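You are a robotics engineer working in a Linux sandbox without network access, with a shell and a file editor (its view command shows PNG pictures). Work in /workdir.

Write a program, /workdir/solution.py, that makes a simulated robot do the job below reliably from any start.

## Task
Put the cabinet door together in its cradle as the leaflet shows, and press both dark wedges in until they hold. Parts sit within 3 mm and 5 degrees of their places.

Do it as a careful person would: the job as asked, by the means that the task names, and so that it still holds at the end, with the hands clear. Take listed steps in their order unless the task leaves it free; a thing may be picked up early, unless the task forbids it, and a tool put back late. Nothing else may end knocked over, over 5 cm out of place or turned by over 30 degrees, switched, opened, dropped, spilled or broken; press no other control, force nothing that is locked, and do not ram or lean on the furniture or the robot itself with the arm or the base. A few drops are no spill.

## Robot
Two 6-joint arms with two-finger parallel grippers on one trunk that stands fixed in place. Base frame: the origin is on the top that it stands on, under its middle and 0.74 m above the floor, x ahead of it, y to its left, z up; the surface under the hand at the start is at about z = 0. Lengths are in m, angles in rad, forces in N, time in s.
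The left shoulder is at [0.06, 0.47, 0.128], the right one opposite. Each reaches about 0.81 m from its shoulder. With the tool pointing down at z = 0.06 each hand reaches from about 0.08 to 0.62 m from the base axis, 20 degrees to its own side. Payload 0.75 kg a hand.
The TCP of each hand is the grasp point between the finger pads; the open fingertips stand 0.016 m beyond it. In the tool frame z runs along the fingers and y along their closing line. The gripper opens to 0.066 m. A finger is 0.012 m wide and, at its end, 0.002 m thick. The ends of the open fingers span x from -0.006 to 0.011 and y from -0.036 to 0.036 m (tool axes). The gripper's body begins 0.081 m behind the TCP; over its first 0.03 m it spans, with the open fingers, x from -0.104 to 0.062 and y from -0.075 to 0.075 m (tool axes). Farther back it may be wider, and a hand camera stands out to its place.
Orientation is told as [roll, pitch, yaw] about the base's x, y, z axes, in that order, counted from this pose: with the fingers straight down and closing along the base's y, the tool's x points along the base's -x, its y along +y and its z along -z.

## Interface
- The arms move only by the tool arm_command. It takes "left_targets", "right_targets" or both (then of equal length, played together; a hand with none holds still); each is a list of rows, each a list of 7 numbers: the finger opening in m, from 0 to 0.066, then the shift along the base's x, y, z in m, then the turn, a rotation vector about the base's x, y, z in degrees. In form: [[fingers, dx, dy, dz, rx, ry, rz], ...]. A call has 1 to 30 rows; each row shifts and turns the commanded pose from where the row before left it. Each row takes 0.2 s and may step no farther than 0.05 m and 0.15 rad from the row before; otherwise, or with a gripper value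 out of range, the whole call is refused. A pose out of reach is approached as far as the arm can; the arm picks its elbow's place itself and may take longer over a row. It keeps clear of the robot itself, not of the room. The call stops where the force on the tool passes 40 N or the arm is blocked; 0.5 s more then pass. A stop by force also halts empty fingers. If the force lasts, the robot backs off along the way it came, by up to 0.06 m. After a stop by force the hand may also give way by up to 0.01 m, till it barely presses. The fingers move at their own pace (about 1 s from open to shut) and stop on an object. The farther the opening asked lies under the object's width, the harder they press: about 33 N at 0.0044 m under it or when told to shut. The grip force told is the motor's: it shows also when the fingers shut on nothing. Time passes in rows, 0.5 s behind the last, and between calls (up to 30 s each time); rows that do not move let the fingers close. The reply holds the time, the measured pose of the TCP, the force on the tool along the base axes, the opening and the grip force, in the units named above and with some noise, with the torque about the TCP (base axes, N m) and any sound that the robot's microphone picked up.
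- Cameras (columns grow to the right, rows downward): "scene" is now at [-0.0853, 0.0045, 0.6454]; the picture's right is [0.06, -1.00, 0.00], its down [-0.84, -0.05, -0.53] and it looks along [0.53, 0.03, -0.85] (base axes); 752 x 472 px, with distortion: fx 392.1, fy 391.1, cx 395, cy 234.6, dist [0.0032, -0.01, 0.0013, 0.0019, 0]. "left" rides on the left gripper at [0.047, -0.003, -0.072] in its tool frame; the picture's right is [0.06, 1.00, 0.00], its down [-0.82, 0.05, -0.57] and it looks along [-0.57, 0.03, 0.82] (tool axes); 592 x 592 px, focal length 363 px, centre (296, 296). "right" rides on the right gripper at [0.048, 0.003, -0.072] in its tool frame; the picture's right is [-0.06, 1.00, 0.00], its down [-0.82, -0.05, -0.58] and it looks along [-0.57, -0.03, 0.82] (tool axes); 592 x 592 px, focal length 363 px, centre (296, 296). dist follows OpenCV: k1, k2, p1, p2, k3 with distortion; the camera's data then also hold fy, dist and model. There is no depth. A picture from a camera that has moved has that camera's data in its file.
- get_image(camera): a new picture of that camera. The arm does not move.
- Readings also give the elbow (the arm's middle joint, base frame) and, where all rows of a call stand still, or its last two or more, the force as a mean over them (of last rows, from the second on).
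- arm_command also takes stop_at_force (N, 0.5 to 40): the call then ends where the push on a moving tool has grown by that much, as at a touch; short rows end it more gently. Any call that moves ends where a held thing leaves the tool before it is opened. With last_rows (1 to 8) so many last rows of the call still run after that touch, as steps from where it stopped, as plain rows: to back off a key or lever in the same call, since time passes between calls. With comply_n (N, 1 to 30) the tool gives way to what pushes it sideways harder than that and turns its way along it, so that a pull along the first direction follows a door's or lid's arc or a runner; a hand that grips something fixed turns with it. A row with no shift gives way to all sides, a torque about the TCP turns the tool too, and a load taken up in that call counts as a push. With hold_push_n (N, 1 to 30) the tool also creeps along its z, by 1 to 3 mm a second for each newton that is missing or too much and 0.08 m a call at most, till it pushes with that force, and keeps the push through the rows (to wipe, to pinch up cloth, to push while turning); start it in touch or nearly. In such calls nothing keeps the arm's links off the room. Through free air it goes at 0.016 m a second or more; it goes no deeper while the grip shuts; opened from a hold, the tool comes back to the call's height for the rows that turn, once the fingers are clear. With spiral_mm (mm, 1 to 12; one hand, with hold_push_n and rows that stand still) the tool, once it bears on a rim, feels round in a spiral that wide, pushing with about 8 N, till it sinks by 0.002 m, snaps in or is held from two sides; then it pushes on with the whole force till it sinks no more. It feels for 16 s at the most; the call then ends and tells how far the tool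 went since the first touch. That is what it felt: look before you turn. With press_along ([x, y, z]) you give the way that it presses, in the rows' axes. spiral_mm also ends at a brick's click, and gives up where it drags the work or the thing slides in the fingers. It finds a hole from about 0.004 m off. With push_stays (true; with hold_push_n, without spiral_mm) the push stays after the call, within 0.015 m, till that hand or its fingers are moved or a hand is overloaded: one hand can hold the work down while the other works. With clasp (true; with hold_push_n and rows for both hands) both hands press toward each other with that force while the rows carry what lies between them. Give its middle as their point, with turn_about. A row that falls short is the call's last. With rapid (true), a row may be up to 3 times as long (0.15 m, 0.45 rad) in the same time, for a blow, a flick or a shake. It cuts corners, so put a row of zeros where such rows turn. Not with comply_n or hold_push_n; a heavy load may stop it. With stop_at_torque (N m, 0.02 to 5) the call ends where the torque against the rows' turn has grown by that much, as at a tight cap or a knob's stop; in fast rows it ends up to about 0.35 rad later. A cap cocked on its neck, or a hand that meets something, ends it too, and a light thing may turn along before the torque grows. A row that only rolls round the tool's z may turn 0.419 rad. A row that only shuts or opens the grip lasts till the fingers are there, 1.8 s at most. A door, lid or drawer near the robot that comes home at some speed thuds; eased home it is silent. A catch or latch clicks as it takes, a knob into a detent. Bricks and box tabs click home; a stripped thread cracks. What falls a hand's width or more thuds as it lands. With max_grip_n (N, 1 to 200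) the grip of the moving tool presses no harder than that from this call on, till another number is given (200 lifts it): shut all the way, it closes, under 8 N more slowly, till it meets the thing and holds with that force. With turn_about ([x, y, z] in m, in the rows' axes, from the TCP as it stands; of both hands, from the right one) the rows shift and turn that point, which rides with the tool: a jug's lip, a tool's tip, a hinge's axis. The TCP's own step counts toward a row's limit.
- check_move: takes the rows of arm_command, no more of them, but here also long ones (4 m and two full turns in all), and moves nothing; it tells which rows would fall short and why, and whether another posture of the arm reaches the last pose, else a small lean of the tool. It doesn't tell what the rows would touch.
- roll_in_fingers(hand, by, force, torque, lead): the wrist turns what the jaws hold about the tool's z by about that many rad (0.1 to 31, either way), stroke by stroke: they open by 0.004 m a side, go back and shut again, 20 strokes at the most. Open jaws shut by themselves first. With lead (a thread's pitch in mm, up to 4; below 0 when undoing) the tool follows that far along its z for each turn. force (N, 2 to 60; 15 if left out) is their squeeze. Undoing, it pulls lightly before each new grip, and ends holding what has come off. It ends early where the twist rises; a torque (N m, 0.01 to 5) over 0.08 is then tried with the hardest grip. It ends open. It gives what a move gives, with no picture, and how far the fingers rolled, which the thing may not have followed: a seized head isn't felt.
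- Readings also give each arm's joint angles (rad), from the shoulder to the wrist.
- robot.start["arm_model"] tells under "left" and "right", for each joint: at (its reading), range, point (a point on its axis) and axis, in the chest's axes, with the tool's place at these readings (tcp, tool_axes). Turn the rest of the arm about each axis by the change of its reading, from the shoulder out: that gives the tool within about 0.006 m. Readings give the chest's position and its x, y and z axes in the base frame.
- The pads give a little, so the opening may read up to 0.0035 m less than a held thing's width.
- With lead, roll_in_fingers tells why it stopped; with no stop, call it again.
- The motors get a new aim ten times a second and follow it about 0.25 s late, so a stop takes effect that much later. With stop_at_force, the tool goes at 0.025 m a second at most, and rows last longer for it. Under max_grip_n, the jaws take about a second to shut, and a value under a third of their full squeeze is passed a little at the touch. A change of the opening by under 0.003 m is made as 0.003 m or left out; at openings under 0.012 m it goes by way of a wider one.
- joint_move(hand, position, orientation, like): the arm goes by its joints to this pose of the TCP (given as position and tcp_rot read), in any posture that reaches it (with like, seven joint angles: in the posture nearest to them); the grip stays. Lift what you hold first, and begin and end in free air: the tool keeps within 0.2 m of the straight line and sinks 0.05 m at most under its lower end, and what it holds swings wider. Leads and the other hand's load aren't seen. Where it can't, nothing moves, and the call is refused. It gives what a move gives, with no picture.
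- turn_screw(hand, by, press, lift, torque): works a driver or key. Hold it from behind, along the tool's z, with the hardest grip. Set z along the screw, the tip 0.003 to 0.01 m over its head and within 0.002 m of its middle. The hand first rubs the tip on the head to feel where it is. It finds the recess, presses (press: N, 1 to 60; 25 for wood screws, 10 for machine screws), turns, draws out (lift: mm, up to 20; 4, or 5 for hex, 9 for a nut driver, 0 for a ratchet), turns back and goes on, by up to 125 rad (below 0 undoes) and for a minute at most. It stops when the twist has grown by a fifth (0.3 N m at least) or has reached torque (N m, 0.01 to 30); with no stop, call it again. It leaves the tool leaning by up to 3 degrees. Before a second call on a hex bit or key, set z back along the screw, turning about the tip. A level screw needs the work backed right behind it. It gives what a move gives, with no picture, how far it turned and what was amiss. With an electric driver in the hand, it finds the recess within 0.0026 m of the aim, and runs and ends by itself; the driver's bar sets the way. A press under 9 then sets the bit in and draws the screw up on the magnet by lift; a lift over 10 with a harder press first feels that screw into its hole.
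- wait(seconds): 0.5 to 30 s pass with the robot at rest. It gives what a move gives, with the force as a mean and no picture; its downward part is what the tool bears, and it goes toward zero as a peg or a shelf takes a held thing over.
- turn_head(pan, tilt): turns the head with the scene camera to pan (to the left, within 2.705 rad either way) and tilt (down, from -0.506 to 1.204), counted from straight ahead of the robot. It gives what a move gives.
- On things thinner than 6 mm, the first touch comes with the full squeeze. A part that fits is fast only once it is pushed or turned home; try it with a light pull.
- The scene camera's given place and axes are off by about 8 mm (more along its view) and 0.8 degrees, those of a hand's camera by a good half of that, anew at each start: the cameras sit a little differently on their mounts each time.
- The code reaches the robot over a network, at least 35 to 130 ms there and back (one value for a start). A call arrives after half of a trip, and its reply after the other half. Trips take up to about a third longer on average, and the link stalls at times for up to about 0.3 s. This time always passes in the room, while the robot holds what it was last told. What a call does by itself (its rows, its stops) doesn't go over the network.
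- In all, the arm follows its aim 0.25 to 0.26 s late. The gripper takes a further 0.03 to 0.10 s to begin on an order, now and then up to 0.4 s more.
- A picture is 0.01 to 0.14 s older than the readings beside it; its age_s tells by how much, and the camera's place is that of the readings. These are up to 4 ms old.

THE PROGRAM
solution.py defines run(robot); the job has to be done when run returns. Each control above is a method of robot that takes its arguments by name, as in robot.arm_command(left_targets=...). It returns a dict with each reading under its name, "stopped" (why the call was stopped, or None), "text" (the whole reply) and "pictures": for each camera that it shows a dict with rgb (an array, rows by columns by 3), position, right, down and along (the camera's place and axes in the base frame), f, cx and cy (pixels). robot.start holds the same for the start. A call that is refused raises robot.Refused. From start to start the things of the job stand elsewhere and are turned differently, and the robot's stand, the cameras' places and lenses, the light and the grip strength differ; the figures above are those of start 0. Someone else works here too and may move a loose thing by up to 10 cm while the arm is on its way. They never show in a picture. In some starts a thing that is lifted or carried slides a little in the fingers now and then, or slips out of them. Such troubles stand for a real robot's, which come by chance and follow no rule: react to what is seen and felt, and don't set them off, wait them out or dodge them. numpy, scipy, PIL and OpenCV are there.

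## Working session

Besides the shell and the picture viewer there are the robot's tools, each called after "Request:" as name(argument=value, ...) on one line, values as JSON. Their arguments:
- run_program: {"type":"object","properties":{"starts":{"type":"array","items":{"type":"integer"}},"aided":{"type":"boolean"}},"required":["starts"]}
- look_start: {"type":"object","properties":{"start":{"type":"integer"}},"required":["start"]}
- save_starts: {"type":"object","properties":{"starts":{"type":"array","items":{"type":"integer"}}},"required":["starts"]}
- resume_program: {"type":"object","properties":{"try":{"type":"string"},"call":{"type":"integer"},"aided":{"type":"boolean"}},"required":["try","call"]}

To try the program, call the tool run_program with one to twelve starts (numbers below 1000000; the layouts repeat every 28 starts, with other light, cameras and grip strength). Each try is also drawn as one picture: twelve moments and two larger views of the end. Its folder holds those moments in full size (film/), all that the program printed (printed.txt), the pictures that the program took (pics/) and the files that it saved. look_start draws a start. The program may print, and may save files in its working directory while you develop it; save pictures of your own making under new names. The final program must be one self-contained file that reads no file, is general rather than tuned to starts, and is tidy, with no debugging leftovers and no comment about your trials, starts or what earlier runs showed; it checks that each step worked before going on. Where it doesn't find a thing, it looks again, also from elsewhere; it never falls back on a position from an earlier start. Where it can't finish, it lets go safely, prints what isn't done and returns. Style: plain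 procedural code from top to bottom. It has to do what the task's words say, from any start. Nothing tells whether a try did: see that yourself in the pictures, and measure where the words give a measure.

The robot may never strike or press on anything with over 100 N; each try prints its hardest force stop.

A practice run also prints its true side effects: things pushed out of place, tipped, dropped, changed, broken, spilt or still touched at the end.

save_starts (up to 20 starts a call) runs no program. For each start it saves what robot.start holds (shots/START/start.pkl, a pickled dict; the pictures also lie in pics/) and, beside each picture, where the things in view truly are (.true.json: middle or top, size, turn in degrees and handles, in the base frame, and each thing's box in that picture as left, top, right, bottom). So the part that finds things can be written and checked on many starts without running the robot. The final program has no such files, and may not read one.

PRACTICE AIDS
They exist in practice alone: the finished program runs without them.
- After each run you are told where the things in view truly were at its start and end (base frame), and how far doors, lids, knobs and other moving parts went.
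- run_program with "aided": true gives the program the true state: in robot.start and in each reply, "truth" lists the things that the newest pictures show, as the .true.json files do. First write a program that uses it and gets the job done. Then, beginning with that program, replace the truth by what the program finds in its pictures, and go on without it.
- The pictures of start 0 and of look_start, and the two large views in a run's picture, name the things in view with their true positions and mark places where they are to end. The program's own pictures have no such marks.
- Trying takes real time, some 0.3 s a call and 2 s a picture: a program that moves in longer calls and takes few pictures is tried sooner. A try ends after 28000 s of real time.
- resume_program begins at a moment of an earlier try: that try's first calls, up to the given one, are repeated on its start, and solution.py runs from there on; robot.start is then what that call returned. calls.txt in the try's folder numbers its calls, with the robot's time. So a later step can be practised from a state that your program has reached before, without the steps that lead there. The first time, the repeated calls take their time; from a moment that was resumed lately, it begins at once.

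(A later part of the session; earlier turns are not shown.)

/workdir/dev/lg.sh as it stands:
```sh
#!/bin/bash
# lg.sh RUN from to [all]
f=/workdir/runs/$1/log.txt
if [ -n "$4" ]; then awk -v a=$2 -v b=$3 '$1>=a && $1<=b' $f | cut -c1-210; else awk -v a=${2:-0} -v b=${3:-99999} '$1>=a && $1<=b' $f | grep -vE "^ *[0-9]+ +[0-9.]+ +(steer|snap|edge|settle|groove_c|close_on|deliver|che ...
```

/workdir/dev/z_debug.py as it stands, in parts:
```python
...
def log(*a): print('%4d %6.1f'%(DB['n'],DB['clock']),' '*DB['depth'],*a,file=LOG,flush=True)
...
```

View /workdir/v/a.png

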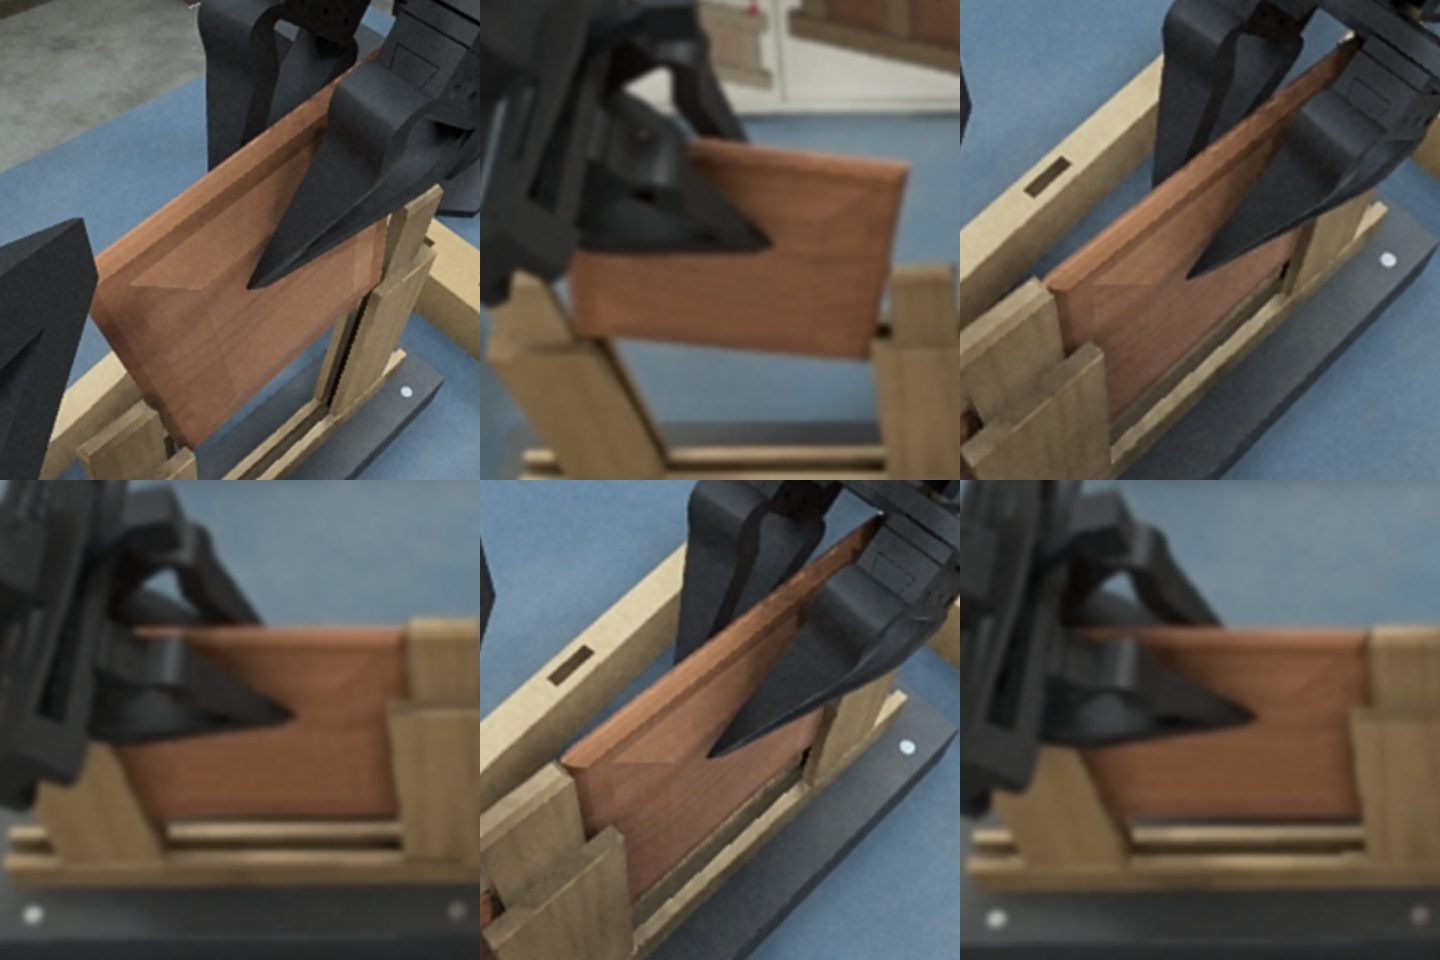

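```bash
cd /workdir; for s in "0 425 450" "3 740 756" "10 1062 1075" "12 796 822" "4 860 935" "5 60 130"; do set -- $s; echo == $1; dev/lg.sh 019_start$1 $2 $3 | grep -v "press \[" | grep -vE "width" | cut -c1-170 | head -24; done;  dev/lg.sh 019_start12 812 819 a | cut -c1-150
```

```text
== 0
427 refit panel 2 1 426:s0.82 w0.42 n36 427:s0.94 w0.59 n91 moved [-0.3 -0.0 -0.3|0.0 0.7 0.0] [ 397.18 -285.09   73.68]
441 refit panel 2 1 440:s0.94 w0.53 n67 441:s0.88 w0.58 n71 moved [0.1 -0.2 -1.1|0.0 0.3 -0.5] [ 396.27 -284.9   136.56]
441 hand_over to left clx ap[-0.  -0.3  1. ] pin[  0 -10 -28]
448 refit panel 2 1 447:s0.92 w0.61 n48 448:s0.93 w0.52 n82 moved [-0.2 -0.1 -0.1|0.2 -0.1 -0.0] [ 251.23 -147.98  338.61]
448 TROUBLE no free way for the left arm
448 hand_over to left clx ap[0.  0.3 1. ] pin[  0 -10 -28]
== 3
744 refit wedge 1 1 742:s0.91 w0.66 n50 moved [0.1 -0.1 -0.2|0.0 0.0 -0.0] seat [-0.1 0.1 0.8|-0.0 -0.0 -0.0]
751 take_one ['wedge 2']
751 pick wedge 2 right clx ap[-0.  -0.8 -0.6] pin[ 0  0 14] cost 0.7
752 TROUBLE no free way for the right arm
754 take_one ['wedge 2']
754 pick wedge 2 right clx ap[-0.  -0.8 -0.6] pin[ 0  0 14] cost 1.5
== 10
1065 refit wedge 1 1 1063:s0.94 w0.73 n46 moved [0.1 0.4 -0.5|-0.3 -0.1 0.1] seat [-0.1 -0.4 0.3|0.3 0.1 0.1]
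1071 take_one ['wedge 2']
1071 pick wedge 2 right clx ap[-0.  -0.8 -0.6] pin[ 0  0 14] cost 2.5
1072 TROUBLE no free way for the right arm
1074 take_one ['wedge 2']
1074 pick wedge 2 left clx ap[ 0.  -1.  -0.3] pin[ 0  0 19] cost 2.7
== 12
801 refit wedge 1 1 799:s0.90 w0.69 n49 moved [0.4 -0.5 -0.5|0.2 0.1 0.0] seat [-0.4 0.5 0.3|-0.2 -0.1 0.0]
807 take_one ['wedge 2']
807 pick wedge 2 right clx ap[-0.  -0.9 -0.5] pin[ 0  0 17] cost 0.6
808 TROUBLE no free way for the right arm
810 take_one ['wedge 2']
810 pick wedge 2 right clx ap[ 0.   0.9 -0.5] pin[ 0  0 17] cost 1.4
815 refit wedge 2 1 814:s0.00 w0.00 n0 815:s0.88 w0.83 n31 moved [0.0 -0.0 -0.4|0.1 0.2 -0.0] [ 243.07 -358.57   27.63]
818 TEXT right hand out of reach, approached as far as the arm can: row 1 (row 1: the arm would meet the robot's body; short by 0.006 m and 0.0 rad)
819 TROUBLE the fingers did not get hold of the wedge
== 4
865 refit wedge 2 1 863:s0.89 w0.67 n58 moved [-0.2 1.3 0.4|-2.6 0.3 -0.0] seat [-0.2 1.3 0.9|-2.6 0.3 -0.0]
872 take_one ['wedge 2']
872 pick wedge 2 left clx ap[ 0.  -0.7 -0.7] pin[ 0  0 19] cost 0.5
878 refit wedge 2 1 877:s0.00 w0.00 n0 878:s0.74 w0.68 n24 moved [0.1 0.8 -0.7|-0.1 0.0 0.0] seat [-0.1 2.1 0.2|-2.7 0.4 0.0]
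891 refit wedge 2 1 890:s0.00 w0.00 n0 891:s0.68 w0.57 n16 moved [0.7 6.0 17.3|0.0 0.1 0.3] seat [1.8 9.6 60.3|-3.3 0.1 0.5]
891 set_down 
901 refit wedge 2 0 900:s0.48 w0.22 n49 901:s0.00 w0.00 n0 moved [0.0 0.0 0.0|0.0 0.0 0.0] seat [164.8 243.8 -194.5|35.1 -15.2 -49.0]
901 TROUBLE the wedge is not where it was
915 recall wedge 2
915 -> False
915 find 
915 find wedge
915 -> score 0.92 s0.86 w0.53 n46 [483.12 387.08   3.86]
915 -> None
917 take_one ['wedge 2']
917 pick wedge 2 left clx ap[ 0.  -0.9 -0.4] pin[ 0  6 19] cost 1.5
923 refit wedge 2 1 922:s0.00 w0.00 n0 923:s0.92 w0.52 n50 moved [-0.2 0.2 0.4|0.0 -0.0 0.0] seat [168.5 246.5 -211.3|79.3 -39.7 -40.8]
== 5
60 recall leaflet
60 -> False
60 find 
60 find leaflet
60 -> score 0.65 s0.29 w0.18 n25 [643.96  88.11 -23.36]
60 -> None
68 recall leaflet
68 -> False
68 find 
68 find leaflet
68 -> score 0.69 s0.81 w0.48 n29 [660.85  75.74  -2.7 ]
68 -> None
68 recall upper stile
68 -> False
68 find 
68 find upper stile
68 -> score 1.16 s0.67 w0.63 n176 [ 480.54 -101.6    21.3 ]
68 -> None
68 recall rail 1
68 -> False
68 find 
68 find rail
68 -> score 1.07 s0.76 w0.57 n366 [486.25  96.82   9.39]
68 -> None
 814  981.6    snap scene s0.92 n229 [-0.0 -0.0 -0.0|0.0 -0.0 -0.0] 
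 815  981.6    snap right s0.88 n218 [0.5 0.2 0.0|-0.0 0.2 0.0] 
 815  981.6    refit wedge 2 1 814:s0.00 w0.00 n0 815:s0.88 w0.83 n31 moved [0.0 -0.0 -0.4|0.1 0.2 -0.0] [ 243.07 -358.57   27.63]
 815  981.6    close_on 
 815  981.6     settle 
 816  983.2      steer r [-0.2 12.7 -9.2|0.0 0.3 -0.2] miss [-0.7 -0.4 -0.4|0.1 0.1 0.1] F [ 1. -1.  1.]
 817  984.3      edge [[-0.7, -0.4, -0.4]] -> [[-0.6, 0.8, -1.0]] F [ 0. -1. -1.]
 817  984.3      -> 1.4
 818  985.1     TEXT right hand out of reach, approached as far as the arm can: row 1 (row 1: the arm would meet the robot's body; short by 0.006 m an
 818  985.1     steer r [0.5 7.9 -4.0|-0.1 -0.2 -0.0] miss [-0.4 -5.3 3.3|0.1 0.2 -0.0] F [-0. -1.  2.]
 819  986.7     steer r [0.3 -39.0 22.4|0.0 0.0 0.0] miss [0.7 -6.5 4.1|-0.1 -0.3 0.1] F [-1.  1. -2.]
 819  986.7  TROUBLE the fingers did not get hold of the wedge
```

```bash
cd /workdir; for s in 0 3 4 5 7 9 10 12 17 19 23 24; do echo -n "$s: "; grep -E " (pick|put|hand_over|push_home|set_down|drag|scoop|TROUBLE|wiggle) " runs/019_start$s/log.txt | awk '{k=$3; if(k=="pick") printf "| %s%s %s(%s) ",substr($4,1,1),$5~/^[0-9]/?$5:"",toupper(substr($6,1,1)),$NF; else if(k=="put") printf "put "; else if(k=="hand_over") printf "> "; else if(k=="push_home") printf "PUSH "; else if(k=="wiggle") printf "~"; else printf "%s ",k}'; echo; done
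```

```text
0: | r3 L(0.1) > put | r1 L(0.5) TROUBLE | r2 L(0.6) > put ~| r1 L(0.6) put | p1 R(0.4) put | p2 R(1.7) > TROUBLE > put | u L(0.0) put | w1 R(0.3) put | w1 L(0.8) put PUSH | w2 R(0.3) put PUSH 
3: | r1 L(0.7) put ~| r2 R(0.7) > put | r3 L(1.8) > put | p1 R(0.3) put ~~~| p2 R(1.7) > put | u R(0.0) put | w1 R(0.3) put PUSH | w2 R(0.7) TROUBLE | w2 R(1.5) put PUSH 
4: | r3 R(0.3) put | r2 L(0.6) put | r1 L(0.6) > put | p1 R(0.3) put | p2 R(1.8) > put | u R(0.0) put | w1 R(0.3) put PUSH | w2 R(0.5) put ~PUSH PUSH PUSH | w2 L(0.5) set_down TROUBLE | w2 L(1.5) put PUSH 
5: | r2 L(2.0) TROUBLE | r2 L(0.8) > put | r1 L(0.7) > put | r3 L(0.6) > > put ~| p1 R(0.6) put | p2 R(1.7) > put | u R(0.0) put ~~| w1 R(0.3) put | w1 L(0.8) put PUSH | w2 R(0.3) put ~~PUSH PUSH PUSH | w2 R(0.5) put PUSH 
7: | r3 L(0.5) > put | r1 L(0.7) > put ~~~~~| r2 L(1.8) > put | p1 R(0.3) put ~~| p2 R(1.2) put | u R(1.0) put | w1 R(0.3) put PUSH | w2 R(0.7) put PUSH 
9: | r1 R(0.1) put | r3 L(0.7) > put | r2 L(0.6) put | p1 R(0.6) put ~~~| p2 R(1.7) > put | u L(0.0) put | w1 R(0.3) put | w1 L(0.8) put PUSH | w2 R(0.3) put PUSH 
10: | u L(0.0) set_down | r3 L(0.2) put | r2 L(1.8) TROUBLE | r2 L(1.8) > put | r1 L(1.0) put | p1 R(0.4) put | p2 R(1.7) > TROUBLE > put ~~~~~~~~~TROUBLE > > put | u L(0.0) TROUBLE | u L(0.0) TROUBLE | u L(2.5) TROUBLE TROUBLE | u L(2.5) > put | w1 R(0.3) put PUSH | w2 R(2.5) TROUBLE | w2 L(2.7) put PUSH 
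12: | u R(0.0) set_down | r1 L(0.4) put ~~| r2 L(0.5) put | r3 L(0.6) put | p1 R(0.2) put ~TROUBLE put ~~~| p2 R(1.7) > put | u R(0.0) put ~| w1 R(0.3) put ~~PUSH | w2 R(0.6) TROUBLE | w2 R(1.4) TROUBLE | w2 R(1.4) put ~~PUSH 
17: | u R(0.0) set_down | r3 L(0.5) > put ~~~| r1 R(0.5) > put | r2 L(0.6) put ~| p1 R(0.2) put TROUBLE put | p2 R(2.1) > put | u R(0.0) put ~~| w1 R(0.3) put PUSH | w2 R(0.4) put ~~PUSH 
19: | u R(0.0) set_down | r3 L(0.5) put | r1 L(0.6) put | r2 L(1.9) > put | p1 R(0.3) put | p2 R(1.7) > put ~~| u R(0.0) put | w1 R(0.3) put PUSH | w2 R(0.7) put ~PUSH 
23: | r1 L(1.0) put | r3 L(0.9) > put | r2 L(0.9) put | p1 R(0.4) put | p2 R(1.7) > put | u L(0.0) put | w1 R(0.3) put PUSH | w2 L(2.6) TROUBLE | w2 R(3.0) > TROUBLE > TROUBLE > TROUBLE > TROUBLE > TROUBLE > TROUBLE > TROUBLE > TROUBLE > TROUBLE > TROUBLE > TROUBLE > TROUBLE 
24: | r1 L(0.1) put | r2 R(0.5) put | r3 L(1.8) > put | p1 R(0.2) put | p2 R(1.7) > put ~~~| u R(0.0) put ~| w1 R(0.3) put ~~PUSH | w2 R(0.4) set_down TROUBLE | w2 R(2.7) > put ~~~~~~~~TROUBLE put ~~~~~~~~~PUSH PUSH PUSH drag | w2 L(1.1) TROUBLE | w2 L(0.4) TROUBLE | w2 L(2.4) set_down TROUBLE set_down TROUBLE set_down TROUBLE set_down TROUBLE set_down TROUBLE set_down TROUBLE set_down TROUBLE set_down TROUBLE set_down TROUBLE 
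```

```bash
cd /workdir; for s in 4 5; do n=$(grep "put wedge 2" runs/019_start$s/log.txt | head -1 | awk '{print $1}'); echo == $s;  dev/lg.sh 019_start$s $n $((n+75)) | cut -c1-150; done; echo; grep -h -B9 -A1 "heard: snap" runs/019_start{0,3,7}/log.txt | grep -E "press|snap$" | cut -c1-130 | head -24
```

```text
== 4
732 refit wedge 2 1 731:s0.00 w0.00 n0 732:s0.83 w0.85 n20 moved [0.1 -0.5 0.4|0.2 -0.7 0.0] [ 252.66 -362.06   69.68]
732 put wedge 2 right seat [315.49 139.97 215.5 ] cost 0.0
748 refit wedge 2 1 746:s0.79 w0.72 n21 744:s0.74 w0.50 n40 moved [0.3 -0.9 -0.1|-0.5 0.4 0.1] seat [1.9 -2.5 40.9|-0.9 0.7 0.0]
757 refit wedge 2 1 756:s0.85 w0.53 n43 moved [0.0 -0.1 0.3|0.1 0.0 0.1] seat [-0.2 -0.4 33.2|0.1 0.3 0.1]
759 wiggle 24.3
760 -> [25.26]
765 refit wedge 2 1 764:s0.76 w0.49 n22 moved [-0.1 -0.2 -0.2|-0.4 -0.0 -0.0] seat [0.3 -1.3 14.7|-0.7 -0.1 0.3]
773 refit wedge 2 1 771:s0.85 w0.68 n37 moved [0.3 0.3 -0.3|-0.2 0.0 -0.0] seat [0.3 0.3 1.6|-0.2 0.0 -0.0]
773 push_home wedge 2
787 refit wedge 2 1 784:s0.87 w0.68 n60 moved [-0.2 0.0 0.3|0.1 -0.0 0.0] seat [-0.2 0.0 1.9|0.1 -0.0 0.0]
787 feel_down 
795 -> [315.28 140.02 240.98]
796 press [  0.   0. -15.] moved [-0.6 1.1 -0.6|0.5 0.1 -0.1] F [-1.  0. 13.]
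797 press [  0.   0. -24.] moved [-0.7 0.6 -1.0|0.4 0.3 -0.1] F [-1. -0. 19.]
798 press [  0   0 -30] moved [-1.8 1.1 -0.1|0.4 0.3 -0.1] F [-1. -1. 25.]
799 press [  0   0 -30] moved [-0.1 0.1 -0.1|0.1 0.1 -0.0] F [ 1. -3. 26.]
800 press [  0.   0. -30.] moved [-1.7 0.2 -0.0|0.3 0.3 -0.2] F [-0.  0. 24.]
801 press [ 0.  0. -9.] moved [0.1 -0.2 0.2|-0.1 -0.1 0.0] F [ 0. -2. 12.]
806 refit wedge 2 1 804:s0.89 w0.66 n62 moved [-0.2 1.3 -0.7|-3.0 0.1 0.1] seat [-0.2 1.3 0.3|-3.0 0.1 0.1]
806 push_home wedge 2
== 5
914 refit wedge 2 1 913:s0.00 w0.00 n0 914:s0.93 w0.79 n38 moved [0.0 1.5 -1.0|0.8 -0.0 -0.2] [ 242.69 -287.73   71.24]
914 put wedge 2 right seat [ 308.33 -123.88  215.5 ] cost 0.0
928 refit wedge 2 1 926:s0.93 w0.82 n42 924:s0.73 w0.53 n42 moved [-1.5 -0.1 0.5|-0.0 -0.0 -0.0] seat [1.1 1.5 41.7|0.2 -0.1 -0.2]
936 refit wedge 2 1 935:s0.85 w0.58 n50 moved [0.3 0.1 -0.6|-0.7 -0.1 0.0] seat [-0.6 -0.0 32.3|0.8 -0.1 -0.2]
938 wiggle 25.0
939 -> [30.25]
940 wiggle 25.3
941 -> [24.72]
945 refit wedge 2 1 944:s0.75 w0.50 n29 moved [0.0 0.1 0.5|-1.7 0.2 -0.1] seat [-1.0 -0.1 15.7|1.8 -0.7 0.1]
953 refit wedge 2 1 951:s0.85 w0.61 n84 moved [0.6 0.8 0.9|3.7 1.1 0.3] seat [-0.6 -0.8 1.8|-3.7 -1.1 0.3]
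953 push_home wedge 2
966 refit wedge 2 1 963:s0.74 w0.52 n65 moved [0.8 -0.5 0.2|0.3 0.1 0.0] seat [-0.8 0.5 2.0|-0.3 -0.1 0.0]
966 feel_down 
971 -> [ 308.71 -124.99  240.21]
972 press [  0.   0. -15.] moved [-0.3 -1.0 -0.9|-0.2 0.2 -0.1] F [ 0. -1. 13.]
973 press [  0.   0. -24.] moved [-0.1 -0.8 -0.8|-0.3 0.2 -0.1] F [-0.  1. 22.]
974 press [  0   0 -30] moved [0.0 -0.2 -0.1|-0.0 0.0 -0.0] F [-2. -1. 25.]
975 press [  0   0 -30] moved [-0.1 0.0 -0.0|-0.0 0.0 0.0] F [-0.  1. 27.]
976 press [  0.   0. -30.] moved [-0.0 -0.1 -0.1|-0.1 0.0 -0.0] F [ 0. -0. 27.]
977 press [ 0.  0. -9.] moved [-0.2 0.0 0.2|0.1 0.1 0.1] F [-1.  2. 10.]
982 refit wedge 2 1 980:s0.73 w0.53 n59 moved [0.5 -0.4 -0.5|5.8 0.4 0.0] seat [-0.5 0.4 0.5|-5.8 -0.4 0.0]
982 push_home wedge 2

 731  795.8   TEXT heard: snap
 731  795.8   press [  0.   0. -15.] moved [0.3 0.1 -1.3|0.2 0.1 -0.0] F [-1.  1. 15.]
 844  905.2   press [  0.   0. -15.] moved [-0.1 0.0 -0.1|-0.0 0.0 0.0] F [ 0. -0. 14.]
 845  906.0   TEXT heard: snap
 845  906.0   press [  0.   0. -24.] moved [0.2 0.3 -0.9|-0.0 0.1 -0.0] F [ 1. -0. 23.]
 734  803.3   TEXT heard: snap
 734  803.3   press [  0.   0. -15.] moved [-0.5 -0.5 -0.8|-0.4 0.3 0.0] F [-0. -1. 12.]
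 832  912.5   TEXT heard: snap
 832  912.5   press [  0.   0. -15.] moved [-0.1 0.1 -0.8|0.0 0.1 0.1] F [-0.  1. 15.]
 713  840.6   TEXT heard: snap
 713  840.6   press [  0.   0. -15.] moved [-0.6 -0.3 -0.7|-0.2 0.2 0.0] F [-0. -2. 14.]
 829  965.9   TEXT heard: snap
 829  965.9   press [  0.   0. -15.] moved [0.1 0.0 -1.0|0.2 -0.0 -0.0] F [-0. -1. 14.]
```

```bash
cd /workdir; dev/lg.sh 019_start4 806 866 | cut -c1-150; dev/lg.sh 019_start5 982 1141 | grep -v width | cut -c1-150; export OMP_NUM_THREADS=1 OPENBLAS_NUM_THREADS=1; python dev/ov.py 019_start5 "wedge 2" 951 952 963 964 980 981
```

```text
806 refit wedge 2 1 804:s0.89 w0.66 n62 moved [-0.2 1.3 -0.7|-3.0 0.1 0.1] seat [-0.2 1.3 0.3|-3.0 0.1 0.1]
806 push_home wedge 2
818 refit wedge 2 1 815:s0.88 w0.66 n54 moved [-0.2 1.2 0.3|-2.9 0.1 0.2] seat [-0.2 1.2 0.6|-2.9 0.1 0.2]
818 feel_down 
823 -> [316.96 142.05 239.88]
824 press [  0.   0. -15.] moved [-1.2 0.2 -0.0|0.1 0.1 -0.1] F [-0.  1. 14.]
825 press [  0.   0. -24.] moved [-0.4 0.2 -0.2|0.3 -0.0 -0.1] F [-1. -0. 19.]
826 press [  0   0 -30] moved [-1.0 0.5 -0.3|0.3 0.2 -0.1] F [-1.  1. 24.]
827 press [  0   0 -30] moved [-0.0 0.0 0.0|0.1 0.1 -0.0] F [-1. -1. 24.]
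828 press [  0.   0. -33.] moved [-1.1 0.9 0.0|0.3 0.2 -0.1] F [-2.  1. 26.]
829 press [ 0.  0. -9.] moved [0.2 -0.9 0.0|-0.1 -0.0 -0.0] F [ 0. -1. 12.]
834 refit wedge 2 1 832:s0.86 w0.67 n60 moved [-0.3 1.7 0.2|-2.3 0.3 0.0] seat [-0.3 1.7 0.5|-2.3 0.3 0.0]
834 push_home wedge 2
846 refit wedge 2 1 843:s0.88 w0.66 n65 moved [-0.1 1.3 0.4|-3.0 -0.2 0.2] seat [-0.1 1.3 1.0|-3.0 -0.2 0.2]
846 feel_down 
854 -> [316.43 141.66 239.69]
855 press [  0.   0. -15.] moved [-0.2 0.3 -0.1|0.1 0.1 -0.0] F [-0.  0. 14.]
856 press [  0.   0. -24.] moved [0.0 0.0 -0.0|0.2 0.2 -0.0] F [-1.  0. 21.]
857 press [  0   0 -30] moved [-0.3 0.7 0.2|0.2 0.2 -0.0] F [-1.  1. 24.]
858 press [  0   0 -30] moved [-0.3 0.4 -0.1|0.2 0.2 -0.0] F [-1.  2. 24.]
859 press [  0.   0. -36.] moved [-0.7 1.2 -0.1|0.3 0.2 -0.0] F [-1. -0. 29.]
860 press [ 0.  0. -9.] moved [0.2 -0.5 0.2|0.0 -0.0 -0.0] F [-1. -1. 11.]
865 refit wedge 2 1 863:s0.89 w0.67 n58 moved [-0.2 1.3 0.4|-2.6 0.3 -0.0] seat [-0.2 1.3 0.9|-2.6 0.3 -0.0]
982 refit wedge 2 1 980:s0.73 w0.53 n59 moved [0.5 -0.4 -0.5|5.8 0.4 0.0] seat [-0.5 0.4 0.5|-5.8 -0.4 0.0]
982 push_home wedge 2
993 refit wedge 2 1 990:s0.84 w0.62 n70 moved [0.0 -2.6 1.0|2.2 0.7 -0.1] seat [-0.0 2.6 1.6|-2.2 -0.7 -0.1]
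993 feel_down 
1002 -> [ 309.48 -127.3   238.83]
1003 press [  0.   0. -15.] moved [0.0 -0.1 -0.1|-0.0 0.0 -0.0] F [-0.  0. 16.]
1004 press [  0.   0. -24.] moved [-1.0 -0.1 -0.3|-0.2 0.2 0.1] F [-2. -1. 22.]
1005 press [  0   0 -30] moved [-0.3 -0.2 -0.0|-0.1 0.0 0.0] F [-1.  1. 27.]
1006 press [  0   0 -30] moved [-0.0 0.1 -0.1|-0.0 0.0 0.0] F [ 0. -0. 30.]
1007 press [  0.   0. -33.] moved [-0.7 -0.1 -0.2|-0.2 0.0 0.1] F [-2. -0. 31.]
1008 press [ 0.  0. -9.] moved [-0.0 0.2 0.1|0.1 0.0 -0.0] F [-0. -0. 11.]
1013 refit wedge 2 1 1011:s0.85 w0.60 n68 moved [0.0 -2.5 1.3|2.2 0.7 -0.1] seat [-0.0 2.5 2.1|-2.2 -0.7 -0.1]
1013 push_home wedge 2
1025 refit wedge 2 1 1022:s0.79 w0.60 n70 moved [0.3 -2.7 -0.1|2.3 0.1 0.2] seat [-0.3 2.7 2.1|-2.3 -0.1 0.2]
1025 feel_down 
1033 -> [ 307.29 -128.27  238.14]
1034 press [  0.   0. -15.] moved [-0.5 -0.2 -0.0|-0.1 0.1 0.0] F [-1.  0. 15.]
1035 press [  0.   0. -24.] moved [0.1 0.0 0.1|-0.1 0.1 0.0] F [ 1.  1. 24.]
1036 press [  0   0 -30] moved [-0.2 -0.3 -0.1|-0.1 0.1 -0.0] F [-1.  1. 27.]
1037 press [  0   0 -30] moved [-0.1 0.0 -0.0|-0.0 0.0 0.0] F [-1.  1. 27.]
1038 press [  0.   0. -36.] moved [-1.1 -0.3 -0.0|-0.2 0.2 0.1] F [-2.  1. 32.]
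1039 press [ 0.  0. -9.] moved [0.2 0.3 0.2|0.2 -0.0 -0.0] F [ 0.  2. 13.]
1044 refit wedge 2 1 1042:s0.79 w0.60 n68 moved [0.3 -2.4 -0.3|1.0 0.2 0.0] seat [-0.3 2.4 0.8|-1.0 -0.2 0.0]
1052 take_one ['wedge 2']
1052 pick wedge 2 right clx ap[ 0.  -0.8 -0.6] pin[ 0  0 19] cost 0.5
1058 refit wedge 2 1 1057:s0.00 w0.00 n0 1058:s0.76 w0.69 n26 moved [0.7 -0.7 -0.9|0.1 0.1 0.0] seat [-1.0 3.1 -0.1|-1.1 -0.2 0.1]
1072 refit wedge 2 1 1071:s0.79 w0.55 n16 1072:s0.70 w0.55 n7 moved [-0.6 8.7 -6.9|13.6 -0.0 0.3] seat [2.8 -6.2 36.2|-14.9 -0.1 0.4]
1072 put wedge 2 right seat [ 308.33 -123.88  215.5 ] cost 0.0
1083 refit wedge 2 1 1081:s0.77 w0.64 n10 1079:s0.83 w0.78 n56 moved [0.2 -4.9 7.5|-9.7 -0.9 -1.2] seat [2.4 4.5 50.7|9.5 0.9 -1.0]
1092 refit wedge 2 1 1091:s0.88 w0.72 n47 moved [0.3 0.4 -0.0|0.3 0.1 -0.0] seat [-0.4 -0.3 33.8|-0.5 -0.0 -0.0]
1098 refit wedge 2 1 1097:s0.87 w0.77 n44 moved [0.0 1.0 0.4|0.4 -0.2 -0.0] seat [0.2 -1.0 15.7|-0.2 0.3 0.3]
1105 refit wedge 2 1 1103:s0.69 w0.59 n77 moved [0.1 -0.7 -1.2|0.4 0.0 0.0] seat [-0.1 0.7 1.2|-0.4 -0.0 0.0]
1105 push_home wedge 2
1117 refit wedge 2 1 1114:s0.75 w0.54 n56 moved [0.4 -0.6 0.7|0.4 0.0 0.0] seat [-0.4 0.6 1.9|-0.4 -0.0 0.0]
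1117 feel_down 
1124 -> [ 309.93 -123.86  240.12]
1125 TEXT heard: snap
1125 press [  0.   0. -15.] moved [-0.3 -0.9 -1.3|-0.4 0.2 0.0] F [-1.  0. 15.]
1126 press [  0.   0. -24.] moved [-1.4 -0.4 -0.2|-0.4 0.1 0.2] F [-1. -0. 22.]
1127 press [  0   0 -30] moved [-0.7 0.3 -0.0|-0.1 0.0 0.1] F [-0. -0. 26.]
1128 press [  0   0 -30] moved [-0.3 -0.1 -0.1|-0.1 0.1 0.0] F [-0. -1. 26.]
1129 press [  0.   0. -30.] moved [0.0 0.0 0.0|0.0 0.0 0.0] F [-1. -0. 26.]
1130 press [ 0.  0. -9.] moved [-0.3 0.1 0.2|-0.2 0.1 0.1] F [-0.  0. 11.]
1135 refit wedge 2 1 1133:s0.74 w0.54 n51 moved [0.1 -0.6 -0.4|0.4 0.0 -0.0] seat [-0.1 0.6 0.6|-0.4 -0.0 -0.0]
1141 endTraceback (most recent call last):
  File "/workdir/dev/ov.py", line 15, in <module>
    v=load_view(run,n,L);job={'things':v['things']}
  File "/workdir/dev/ov.py", line 6, in load_view
    v=dict([v for v in L['views'] if v['n']==n][0])
           ~~~~~~~~~~~~~~~~~~~~~~~~~~~~~~~~~~~~^^^
IndexError: list index out of range
```

View /workdir/v/a.png

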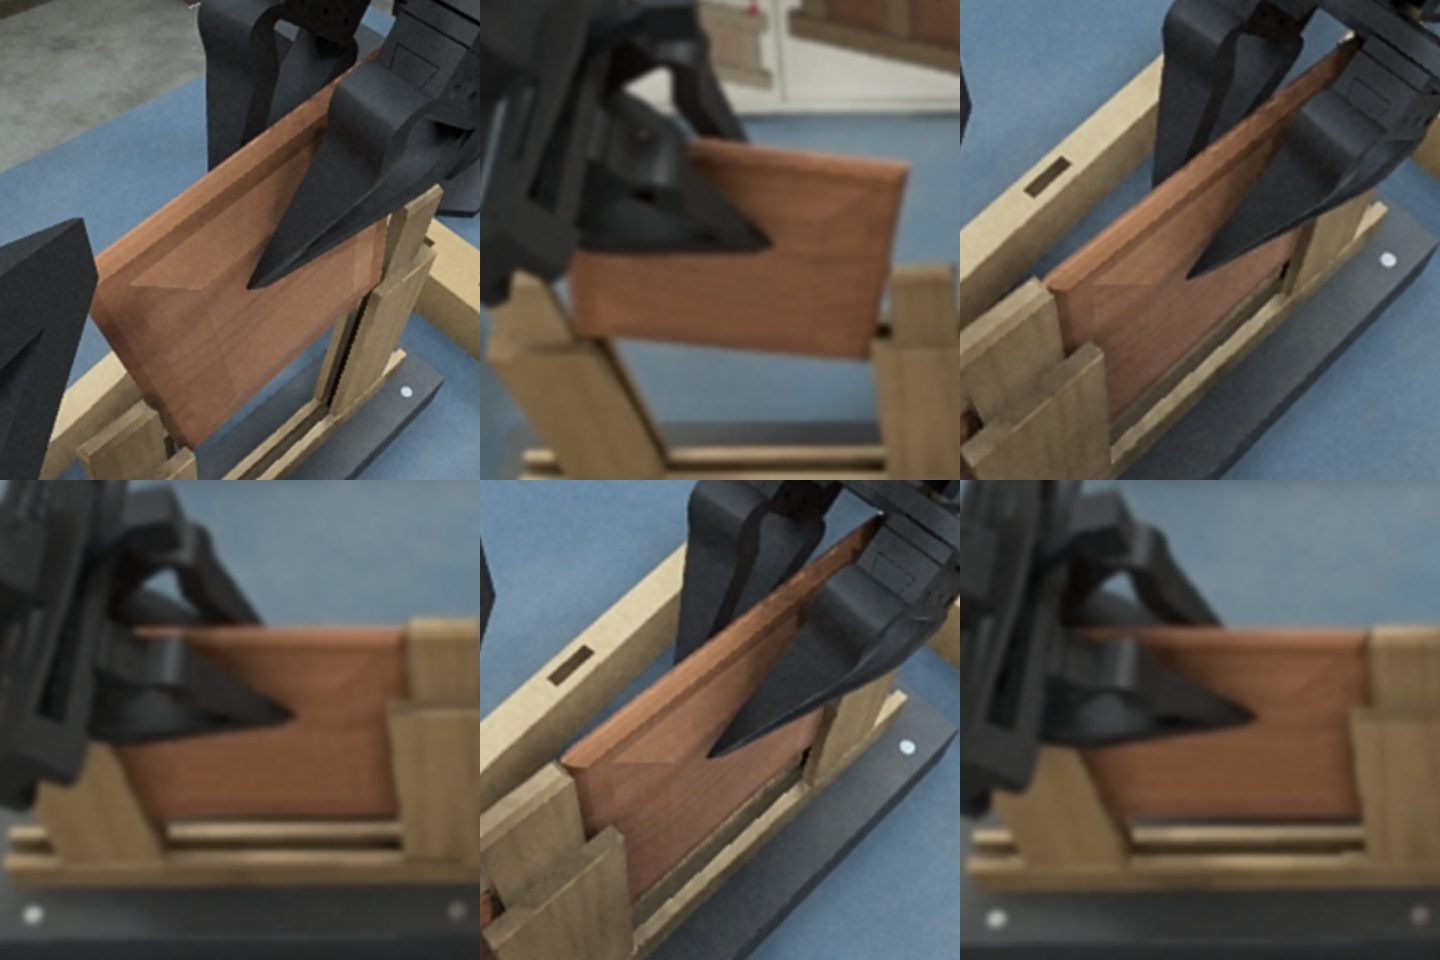

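```bash
cd /workdir; cat > dev/pushes.py <<'EOF'
import re,glob,sys
import numpy as np
for f in sorted(sum([glob.glob('/workdir/runs/%s*/log.txt'%r) for r in sys.argv[1:]],[])):
    L=open(f).read().split('\n')
    for i,l in enumerate(L):
        if 'push_home wedge' in l:
            seats=[];snap=None;mv=np.zeros(3);F=0;arm='';k=0
            for m in L[i+1:]:
                if 'refit' in m and 'seat [' in m:
                    seats.append(m.split('seat ')[1])
                    if len(seats)==2: break
                if 'heard: snap' in m: snap=k
                if ' steer ' in m: arm=m.split('steer ')[1][0]
                if 'press [' in m:
                    k+=1
                    if snap is None or snap==k-1: mv+=np.array(m.split('moved [')[1].split('|')[0].split(),float);F=max(F,float(m.split('F [')[1].strip(']').split()[2]))
            print(f.split('/')[3][1:].replace('_start','/'),arm,'snap@%s'%snap if snap is not None else 'NO    ','F%2.0f'%F,mv.round(1),*seats)
EOF
python dev/pushes.py 015 017 019
```

```text
15/20 l snap@1 F19 [ 0.3  0.  -1.5] [-0.0 -0.1 1.8|0.2 -0.0 -0.0] [-0.2 0.1 1.3|0.0 -0.0 0.0]
15/20 r snap@1 F20 [-0.8 -0.5 -1.1] [-0.2 0.6 1.3|-0.2 -0.0 0.0] [-0.3 0.7 0.3|-0.3 -0.0 0.0]
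15/27 l snap@0 F15 [ 0.1 -0.2 -1.7] [0.1 -0.2 1.8|0.1 0.0 0.0] [-0.1 0.1 0.7|0.2 0.0 -0.0]
15/27 r snap@0 F16 [-0.7 -0.4 -1. ] [-0.2 0.6 1.7|-0.2 -0.0 0.0] [-0.1 0.6 0.5|-0.2 -0.0 0.0]
15/29 l snap@0 F14 [ 0.  -0.2 -0.8] [0.1 0.3 1.0|-0.3 0.0 0.0] [0.1 0.3 -0.1|-0.1 0.0 0.0]
15/34 r snap@1 F21 [ 1.4 -0.4 -1.5] [0.3 0.7 0.7|-0.2 0.0 -0.0] [0.2 0.6 -0.6|-0.1 0.0 -0.0]
15/34 l snap@1 F21 [ 0.4 -0.4 -1.2] [-0.2 0.2 3.0|-0.1 0.0 0.0] [0.4 0.2 1.9|-0.2 0.1 -0.0]
17/34 r snap@1 F18 [ 0.2  0.6 -1.3] [-0.0 -0.2 0.4|0.0 0.0 -0.0] [0.0 0.0 -0.3|-0.0 -0.0 -0.0]
17/34 l snap@0 F16 [-0.1  0.2 -1. ] [0.4 0.3 2.1|-0.9 -0.1 -0.1] [0.4 0.3 2.7|-0.1 0.1 0.0]
19/0 l snap@0 F15 [ 0.3  0.1 -1.3] [0.2 0.3 1.3|-0.2 0.0 -0.0] [0.3 0.0 0.2|0.0 0.1 -0.0]
19/0 r snap@1 F23 [ 0.1  0.3 -1. ] [0.5 0.3 2.2|-0.1 0.1 -0.0] [0.1 0.2 0.9|-0.0 -0.0 -0.0]
19/10 r snap@0 F16 [ 0.6 -0.1 -0.7] [-0.2 -0.2 1.6|0.2 -0.0 -0.0] [-0.1 -0.4 0.3|0.3 0.1 0.1]
19/10 l snap@1 F20 [ 0.1  0.  -1.2] [0.5 0.5 1.1|-0.2 0.0 0.0] [0.3 0.6 0.1|-0.1 0.0 0.0]
19/12 r snap@0 F14 [ 0.2  0.4 -1.4] [-0.3 0.4 1.6|-0.0 -0.0 0.0] [-0.4 0.5 0.3|-0.2 -0.1 0.0]
19/12 l snap@0 F14 [-0.9  1.1 -1.4] [-0.3 0.2 1.5|-0.1 -0.0 0.0] [-0.1 0.6 0.2|-0.2 -0.0 0.0]
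19/17 r snap@0 F15 [ 0.5  0.  -1. ] [-0.0 0.1 1.4|0.0 -0.1 0.0] [-0.1 -0.1 0.2|0.1 -0.0 -0.0]
19/17 l snap@0 F13 [-0.2  0.7 -1.4] [0.5 0.7 1.8|-0.2 0.1 0.0] [0.3 0.7 0.4|-0.2 0.0 0.0]
19/19 r snap@0 F13 [-0.4 -0.2 -1.5] [0.0 -0.1 1.1|0.1 -0.0 -0.0] [0.2 0.1 -0.0|0.0 0.0 -0.0]
19/19 l snap@0 F12 [-0.3  0.1 -1.1] [-0.8 1.0 0.6|0.3 0.0 -0.3] [-0.4 0.8 -0.1|-0.4 -0.0 -0.0]
19/23 r snap@1 F20 [ 0.5 -0.1 -1.3] [0.8 0.3 1.7|-0.0 0.1 0.0] [0.4 0.2 0.3|-0.0 0.0 0.0]
19/24 r snap@0 F15 [-0.5 -0.1  0.1] [-0.0 -0.3 1.4|-1.5 -0.7 -0.1] [-0.3 -0.3 -0.0|-1.1 -0.1 -0.1]
19/24 l NO     F25 [-1.4 -0.3 -0.3] [0.5 1.3 -6.7|-1.1 0.0 0.1] [0.3 1.3 -6.9|-1.0 -0.0 0.1]
19/24 l NO     F24 [-1.9 -0.4 -0.4] [0.4 1.0 -5.5|-0.9 -0.0 0.2] [0.2 1.0 -6.1|-1.1 -0.1 0.1]
19/24 l NO     F28 [-0.5 -0.4 -0.3] [0.2 1.1 -5.9|-0.8 -0.1 0.1] [0.4 1.5 -7.0|-1.1 -0.0 0.0]
19/3 r snap@0 F12 [-0.5 -0.5 -0.8] [-0.3 0.0 1.9|-0.0 -0.0 -0.0] [-0.1 0.1 0.8|-0.0 -0.0 -0.0]
19/3 l snap@0 F15 [-0.1  0.1 -0.8] [0.4 1.0 1.5|-0.0 0.3 -0.1] [0.4 0.6 0.3|-0.3 0.1 -0.0]
19/4 r snap@0 F15 [ 0.6  0.8 -1.5] [-0.4 0.6 1.6|-0.2 -0.1 -0.0] [-0.2 0.4 0.4|-0.2 -0.0 -0.0]
19/4 l NO     F26 [-4.8  2.9 -1.6] [-0.2 0.0 1.9|0.1 -0.0 0.0] [-0.2 1.3 0.3|-3.0 0.1 0.1]
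19/4 l NO     F26 [-3.5  0.9 -0.5] [-0.2 1.2 0.6|-2.9 0.1 0.2] [-0.3 1.7 0.5|-2.3 0.3 0.0]
19/4 l NO     F29 [-1.3  2.1  0.1] [-0.1 1.3 1.0|-3.0 -0.2 0.2] [-0.2 1.3 0.9|-2.6 0.3 -0.0]
19/4 l snap@0 F13 [ 0.5  1.6 -1.8] [0.3 -0.1 2.1|0.1 0.0 -0.0] [0.1 0.2 0.9|-0.0 0.0 -0.0]
19/5 l snap@1 F18 [ 0.   0.1 -1.3] [0.1 0.4 1.8|-0.2 0.0 0.0] [0.2 0.5 0.7|-0.3 0.0 0.0]
19/5 r NO     F27 [-0.7 -2.1 -1.7] [-0.8 0.5 2.0|-0.3 -0.1 0.0] [-0.5 0.4 0.5|-5.8 -0.4 0.0]
19/5 r NO     F31 [-2.  -0.2 -0.6] [-0.0 2.6 1.6|-2.2 -0.7 -0.1] [-0.0 2.5 2.1|-2.2 -0.7 -0.1]
19/5 r NO     F32 [-1.6 -0.5  0.2] [-0.3 2.7 2.1|-2.3 -0.1 0.2] [-0.3 2.4 0.8|-1.0 -0.2 0.0]
19/5 r snap@0 F15 [-0.3 -0.9 -1.3] [-0.4 0.6 1.9|-0.4 -0.0 0.0] [-0.1 0.6 0.6|-0.4 -0.0 -0.0]
19/7 r snap@0 F14 [-0.6 -0.3 -0.7] [0.4 0.9 1.9|-0.3 0.0 -0.0] [0.3 0.7 0.7|-0.1 0.0 -0.0]
19/7 l snap@0 F14 [ 0.1  0.  -1. ] [0.0 0.0 1.3|0.1 -1.8 0.8] [-0.4 0.4 -0.1|-0.1 -0.0 -0.0]
19/9 l snap@0 F12 [-0.4  0.5 -0.9] [0.7 -0.2 1.6|-0.5 0.3 -0.0] [0.1 0.4 0.3|-0.2 0.0 -0.0]
19/9 r snap@0 F15 [-0.1 -1.5 -1.6] [0.2 0.5 1.3|-0.4 0.0 -0.0] [-0.1 0.4 0.1|-0.3 -0.0 -0.0]
```

```bash
cd /workdir; export OMP_NUM_THREADS=1 OPENBLAS_NUM_THREADS=1; cat > /tmp/t.py <<'EOF'
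import re,glob
import numpy as np
rows=[]
for f in sorted(glob.glob('/workdir/runs/01[5-9]*/log.txt')):
    for l in open(f):
        m=re.match(r' *(\d+) +[\d.]+ +refit (.+?) (-?\d) (.*) moved \[(.*?)\|(.*?)\]',l)
        if m:
            d=np.linalg.norm(np.array(m[5].split(),float));a=np.linalg.norm(np.array(m[6].split(),float))
            if d>4.5 or a>5 or m[3]=='-1': print(f.split('/')[3][1:].replace('_start','/'),m[1],m[2],m[3],m[4],'d%.0f a%.0f'%(d,a))
            rows.append(d)
print(len(rows))
EOF
python /tmp/t.py | grep -v "^19/24 [89]\|^19/24 1[01]" | cut -c1-110
```

```text
15/20 483 panel 2 1 481:s0.87 w0.60 n57 479:s0.93 w0.44 n147 d6 a3
15/20 528 panel 2 1 526:s0.87 w0.50 n179 d11 a1
15/20 795 wedge 2 1 794:s0.85 w0.69 n51 d5 a8
15/20 804 wedge 2 1 803:s0.91 w0.79 n43 d4 a14
15/27 397 panel 1 1 395:s0.85 w0.45 n191 d6 a0
15/27 700 wedge 1 1 698:s0.71 w0.50 n49 d5 a1
15/29 150 rail 1 1 149:s0.88 w0.57 n100 d1 a7
15/29 210 rail 3 1 210:s0.86 w0.51 n75 d7 a1
15/29 351 rail 2 1 349:s0.83 w0.61 n67 347:s0.93 w0.60 n219 d9 a1
15/29 456 panel 1 1 454:s0.92 w0.44 n109 d7 a1
15/34 597 wedge 1 1 596:s0.00 w0.00 n0 597:s0.69 w0.56 n32 d19 a19
15/34 620 wedge 1 1 619:s0.58 w0.41 n73 d10 a2
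15/34 636 wedge 1 1 635:s0.66 w0.43 n58 d9 a7
15/34 654 wedge 1 1 653:s0.70 w0.52 n53 d10 a1
15/34 662 wedge 1 1 661:s0.84 w0.65 n48 d3 a6
15/34 670 wedge 1 1 669:s0.86 w0.62 n48 d9 a3
16/34 533 panel 1 1 531:s0.90 w0.48 n154 d6 a0
17/34 804 wedge 1 1 803:s0.62 w0.50 n21 804:s0.50 w0.76 n5 d8 a1
17/34 819 wedge 1 1 817:s0.87 w0.77 n27 815:s0.88 w0.67 n30 d7 a2
19/0 165 rail 1 1 164:s0.64 w0.54 n71 165:s0.82 w0.62 n63 d69 a1
19/0 411 panel 1 1 409:s0.83 w0.43 n146 d6 a0
19/10 121 rail 3 1 121:s0.86 w0.68 n107 d9 a2
19/10 125 rail 3 1 125:s0.82 w0.55 n89 d10 a1
19/10 138 rail 3 1 136:s0.79 w0.66 n31 134:s0.91 w0.60 n148 d6 a1
19/10 405 panel 1 1 403:s0.86 w0.53 n71 401:s0.90 w0.38 n162 d6 a1
19/10 474 panel 2 1 473:s0.58 w0.46 n33 474:s0.76 w0.38 n85 d11 a1
19/10 540 panel 2 1 539:s0.78 w0.45 n122 d6 a12
19/10 835 upper stile 1 834:s0.73 w0.64 n56 835:s0.94 w0.70 n48 d8 a15
19/10 877 upper stile 1 876:s0.71 w0.65 n53 877:s0.92 w0.70 n50 d6 a15
19/10 883 upper stile 1 883:s0.78 w0.59 n48 d3 a7
19/10 904 upper stile 1 904:s0.57 w0.69 n4 d5 a1
19/12 219 rail 2 1 217:s0.73 w0.70 n19 215:s0.90 w0.68 n106 d5 a1
19/12 383 panel 1 1 382:s0.82 w0.37 n85 d8 a2
19/12 393 panel 1 1 392:s0.84 w0.38 n177 d7 a2
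19/12 423 panel 1 1 422:s0.90 w0.38 n78 d6 a2
19/12 433 panel 1 1 432:s0.84 w0.39 n178 d6 a2
19/12 522 panel 1 1 520:s0.82 w0.46 n182 d5 a1
19/12 641 panel 2 1 639:s0.84 w0.47 n168 d6 a0
19/12 684 upper stile 1 682:s0.87 w0.76 n20 680:s0.82 w0.66 n116 d5 a1
19/17 330 rail 2 1 330:s0.86 w0.54 n105 d5 a1
19/17 680 panel 2 1 678:s0.93 w0.45 n152 d7 a0
19/19 429 panel 1 1 428:s0.86 w0.42 n87 d11 a2
19/19 438 panel 1 1 437:s0.87 w0.40 n169 d10 a2
19/19 468 panel 1 1 467:s0.86 w0.36 n75 d8 a3
19/19 478 panel 1 1 477:s0.88 w0.41 n170 d8 a2
19/19 645 panel 2 1 643:s0.93 w0.49 n144 d9 a0
19/23 173 rail 3 1 173:s0.81 w0.59 n100 d5 a1
19/23 624 wedge 1 1 622:s0.80 w0.69 n46 620:s0.79 w0.57 n40 d2 a9
19/24 488 panel 2 1 486:s0.83 w0.51 n190 d8 a0
19/24 686 wedge 2 1 685:s0.00 w0.00 n0 686:s0.71 w0.64 n11 d11 a1
19/24 778 wedge 2 1 776:s0.85 w0.73 n36 774:s0.64 w0.45 n52 d4 a11
19/24 795 wedge 2 1 794:s0.75 w0.46 n54 d2 a9
19/3 104 rail 1 1 102:s0.85 w0.63 n50 100:s0.81 w0.56 n131 d5 a4
19/3 180 rail 2 1 180:s0.95 w0.63 n100 d5 a1
19/3 470 panel 1 1 468:s0.89 w0.44 n144 d6 a0
19/4 541 panel 2 1 539:s0.77 w0.45 n171 d7 a0
19/4 891 wedge 2 1 890:s0.00 w0.00 n0 891:s0.68 w0.57 n16 d18 a0
19/5 541 panel 1 1 539:s0.90 w0.48 n201 d8 a1
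19/5 741 wedge 1 1 740:s0.00 w0.00 n0 741:s0.82 w0.69 n25 d9 a0
19/5 768 wedge 1 1 766:s0.66 w0.50 n50 764:s0.80 w0.62 n58 d8 a8
19/5 777 wedge 1 1 776:s0.85 w0.71 n52 d4 a13
19/5 982 wedge 2 1 980:s0.73 w0.53 n59 d1 a6
19/5 1072 wedge 2 1 1071:s0.79 w0.55 n16 1072:s0.70 w0.55 n7 d11 a14
19/5 1083 wedge 2 1 1081:s0.77 w0.64 n10 1079:s0.83 w0.78 n56 d9 a10
19/7 466 panel 1 1 464:s0.77 w0.44 n178 d7 a1
19/7 543 panel 2 1 541:s0.78 w0.44 n168 d9 a0
19/7 645 wedge 1 1 644:s0.00 w0.00 n0 645:s0.71 w0.61 n18 d3 a5
19/7 658 wedge 1 1 656:s0.61 w0.48 n15 654:s0.80 w0.67 n37 d5 a2
19/7 675 wedge 1 1 674:s0.87 w0.70 n51 d2 a6
19/7 773 wedge 2 1 772:s0.75 w0.62 n78 d5 a2
19/7 786 wedge 2 1 785:s0.69 w0.55 n85 d8 a4
19/7 795 wedge 2 1 794:s0.88 w0.69 n46 d9 a3
19/9 159 rail 3 1 159:s0.83 w0.50 n124 d6 a1
19/9 388 panel 1 1 386:s0.85 w0.45 n178 d9 a0
1348
```

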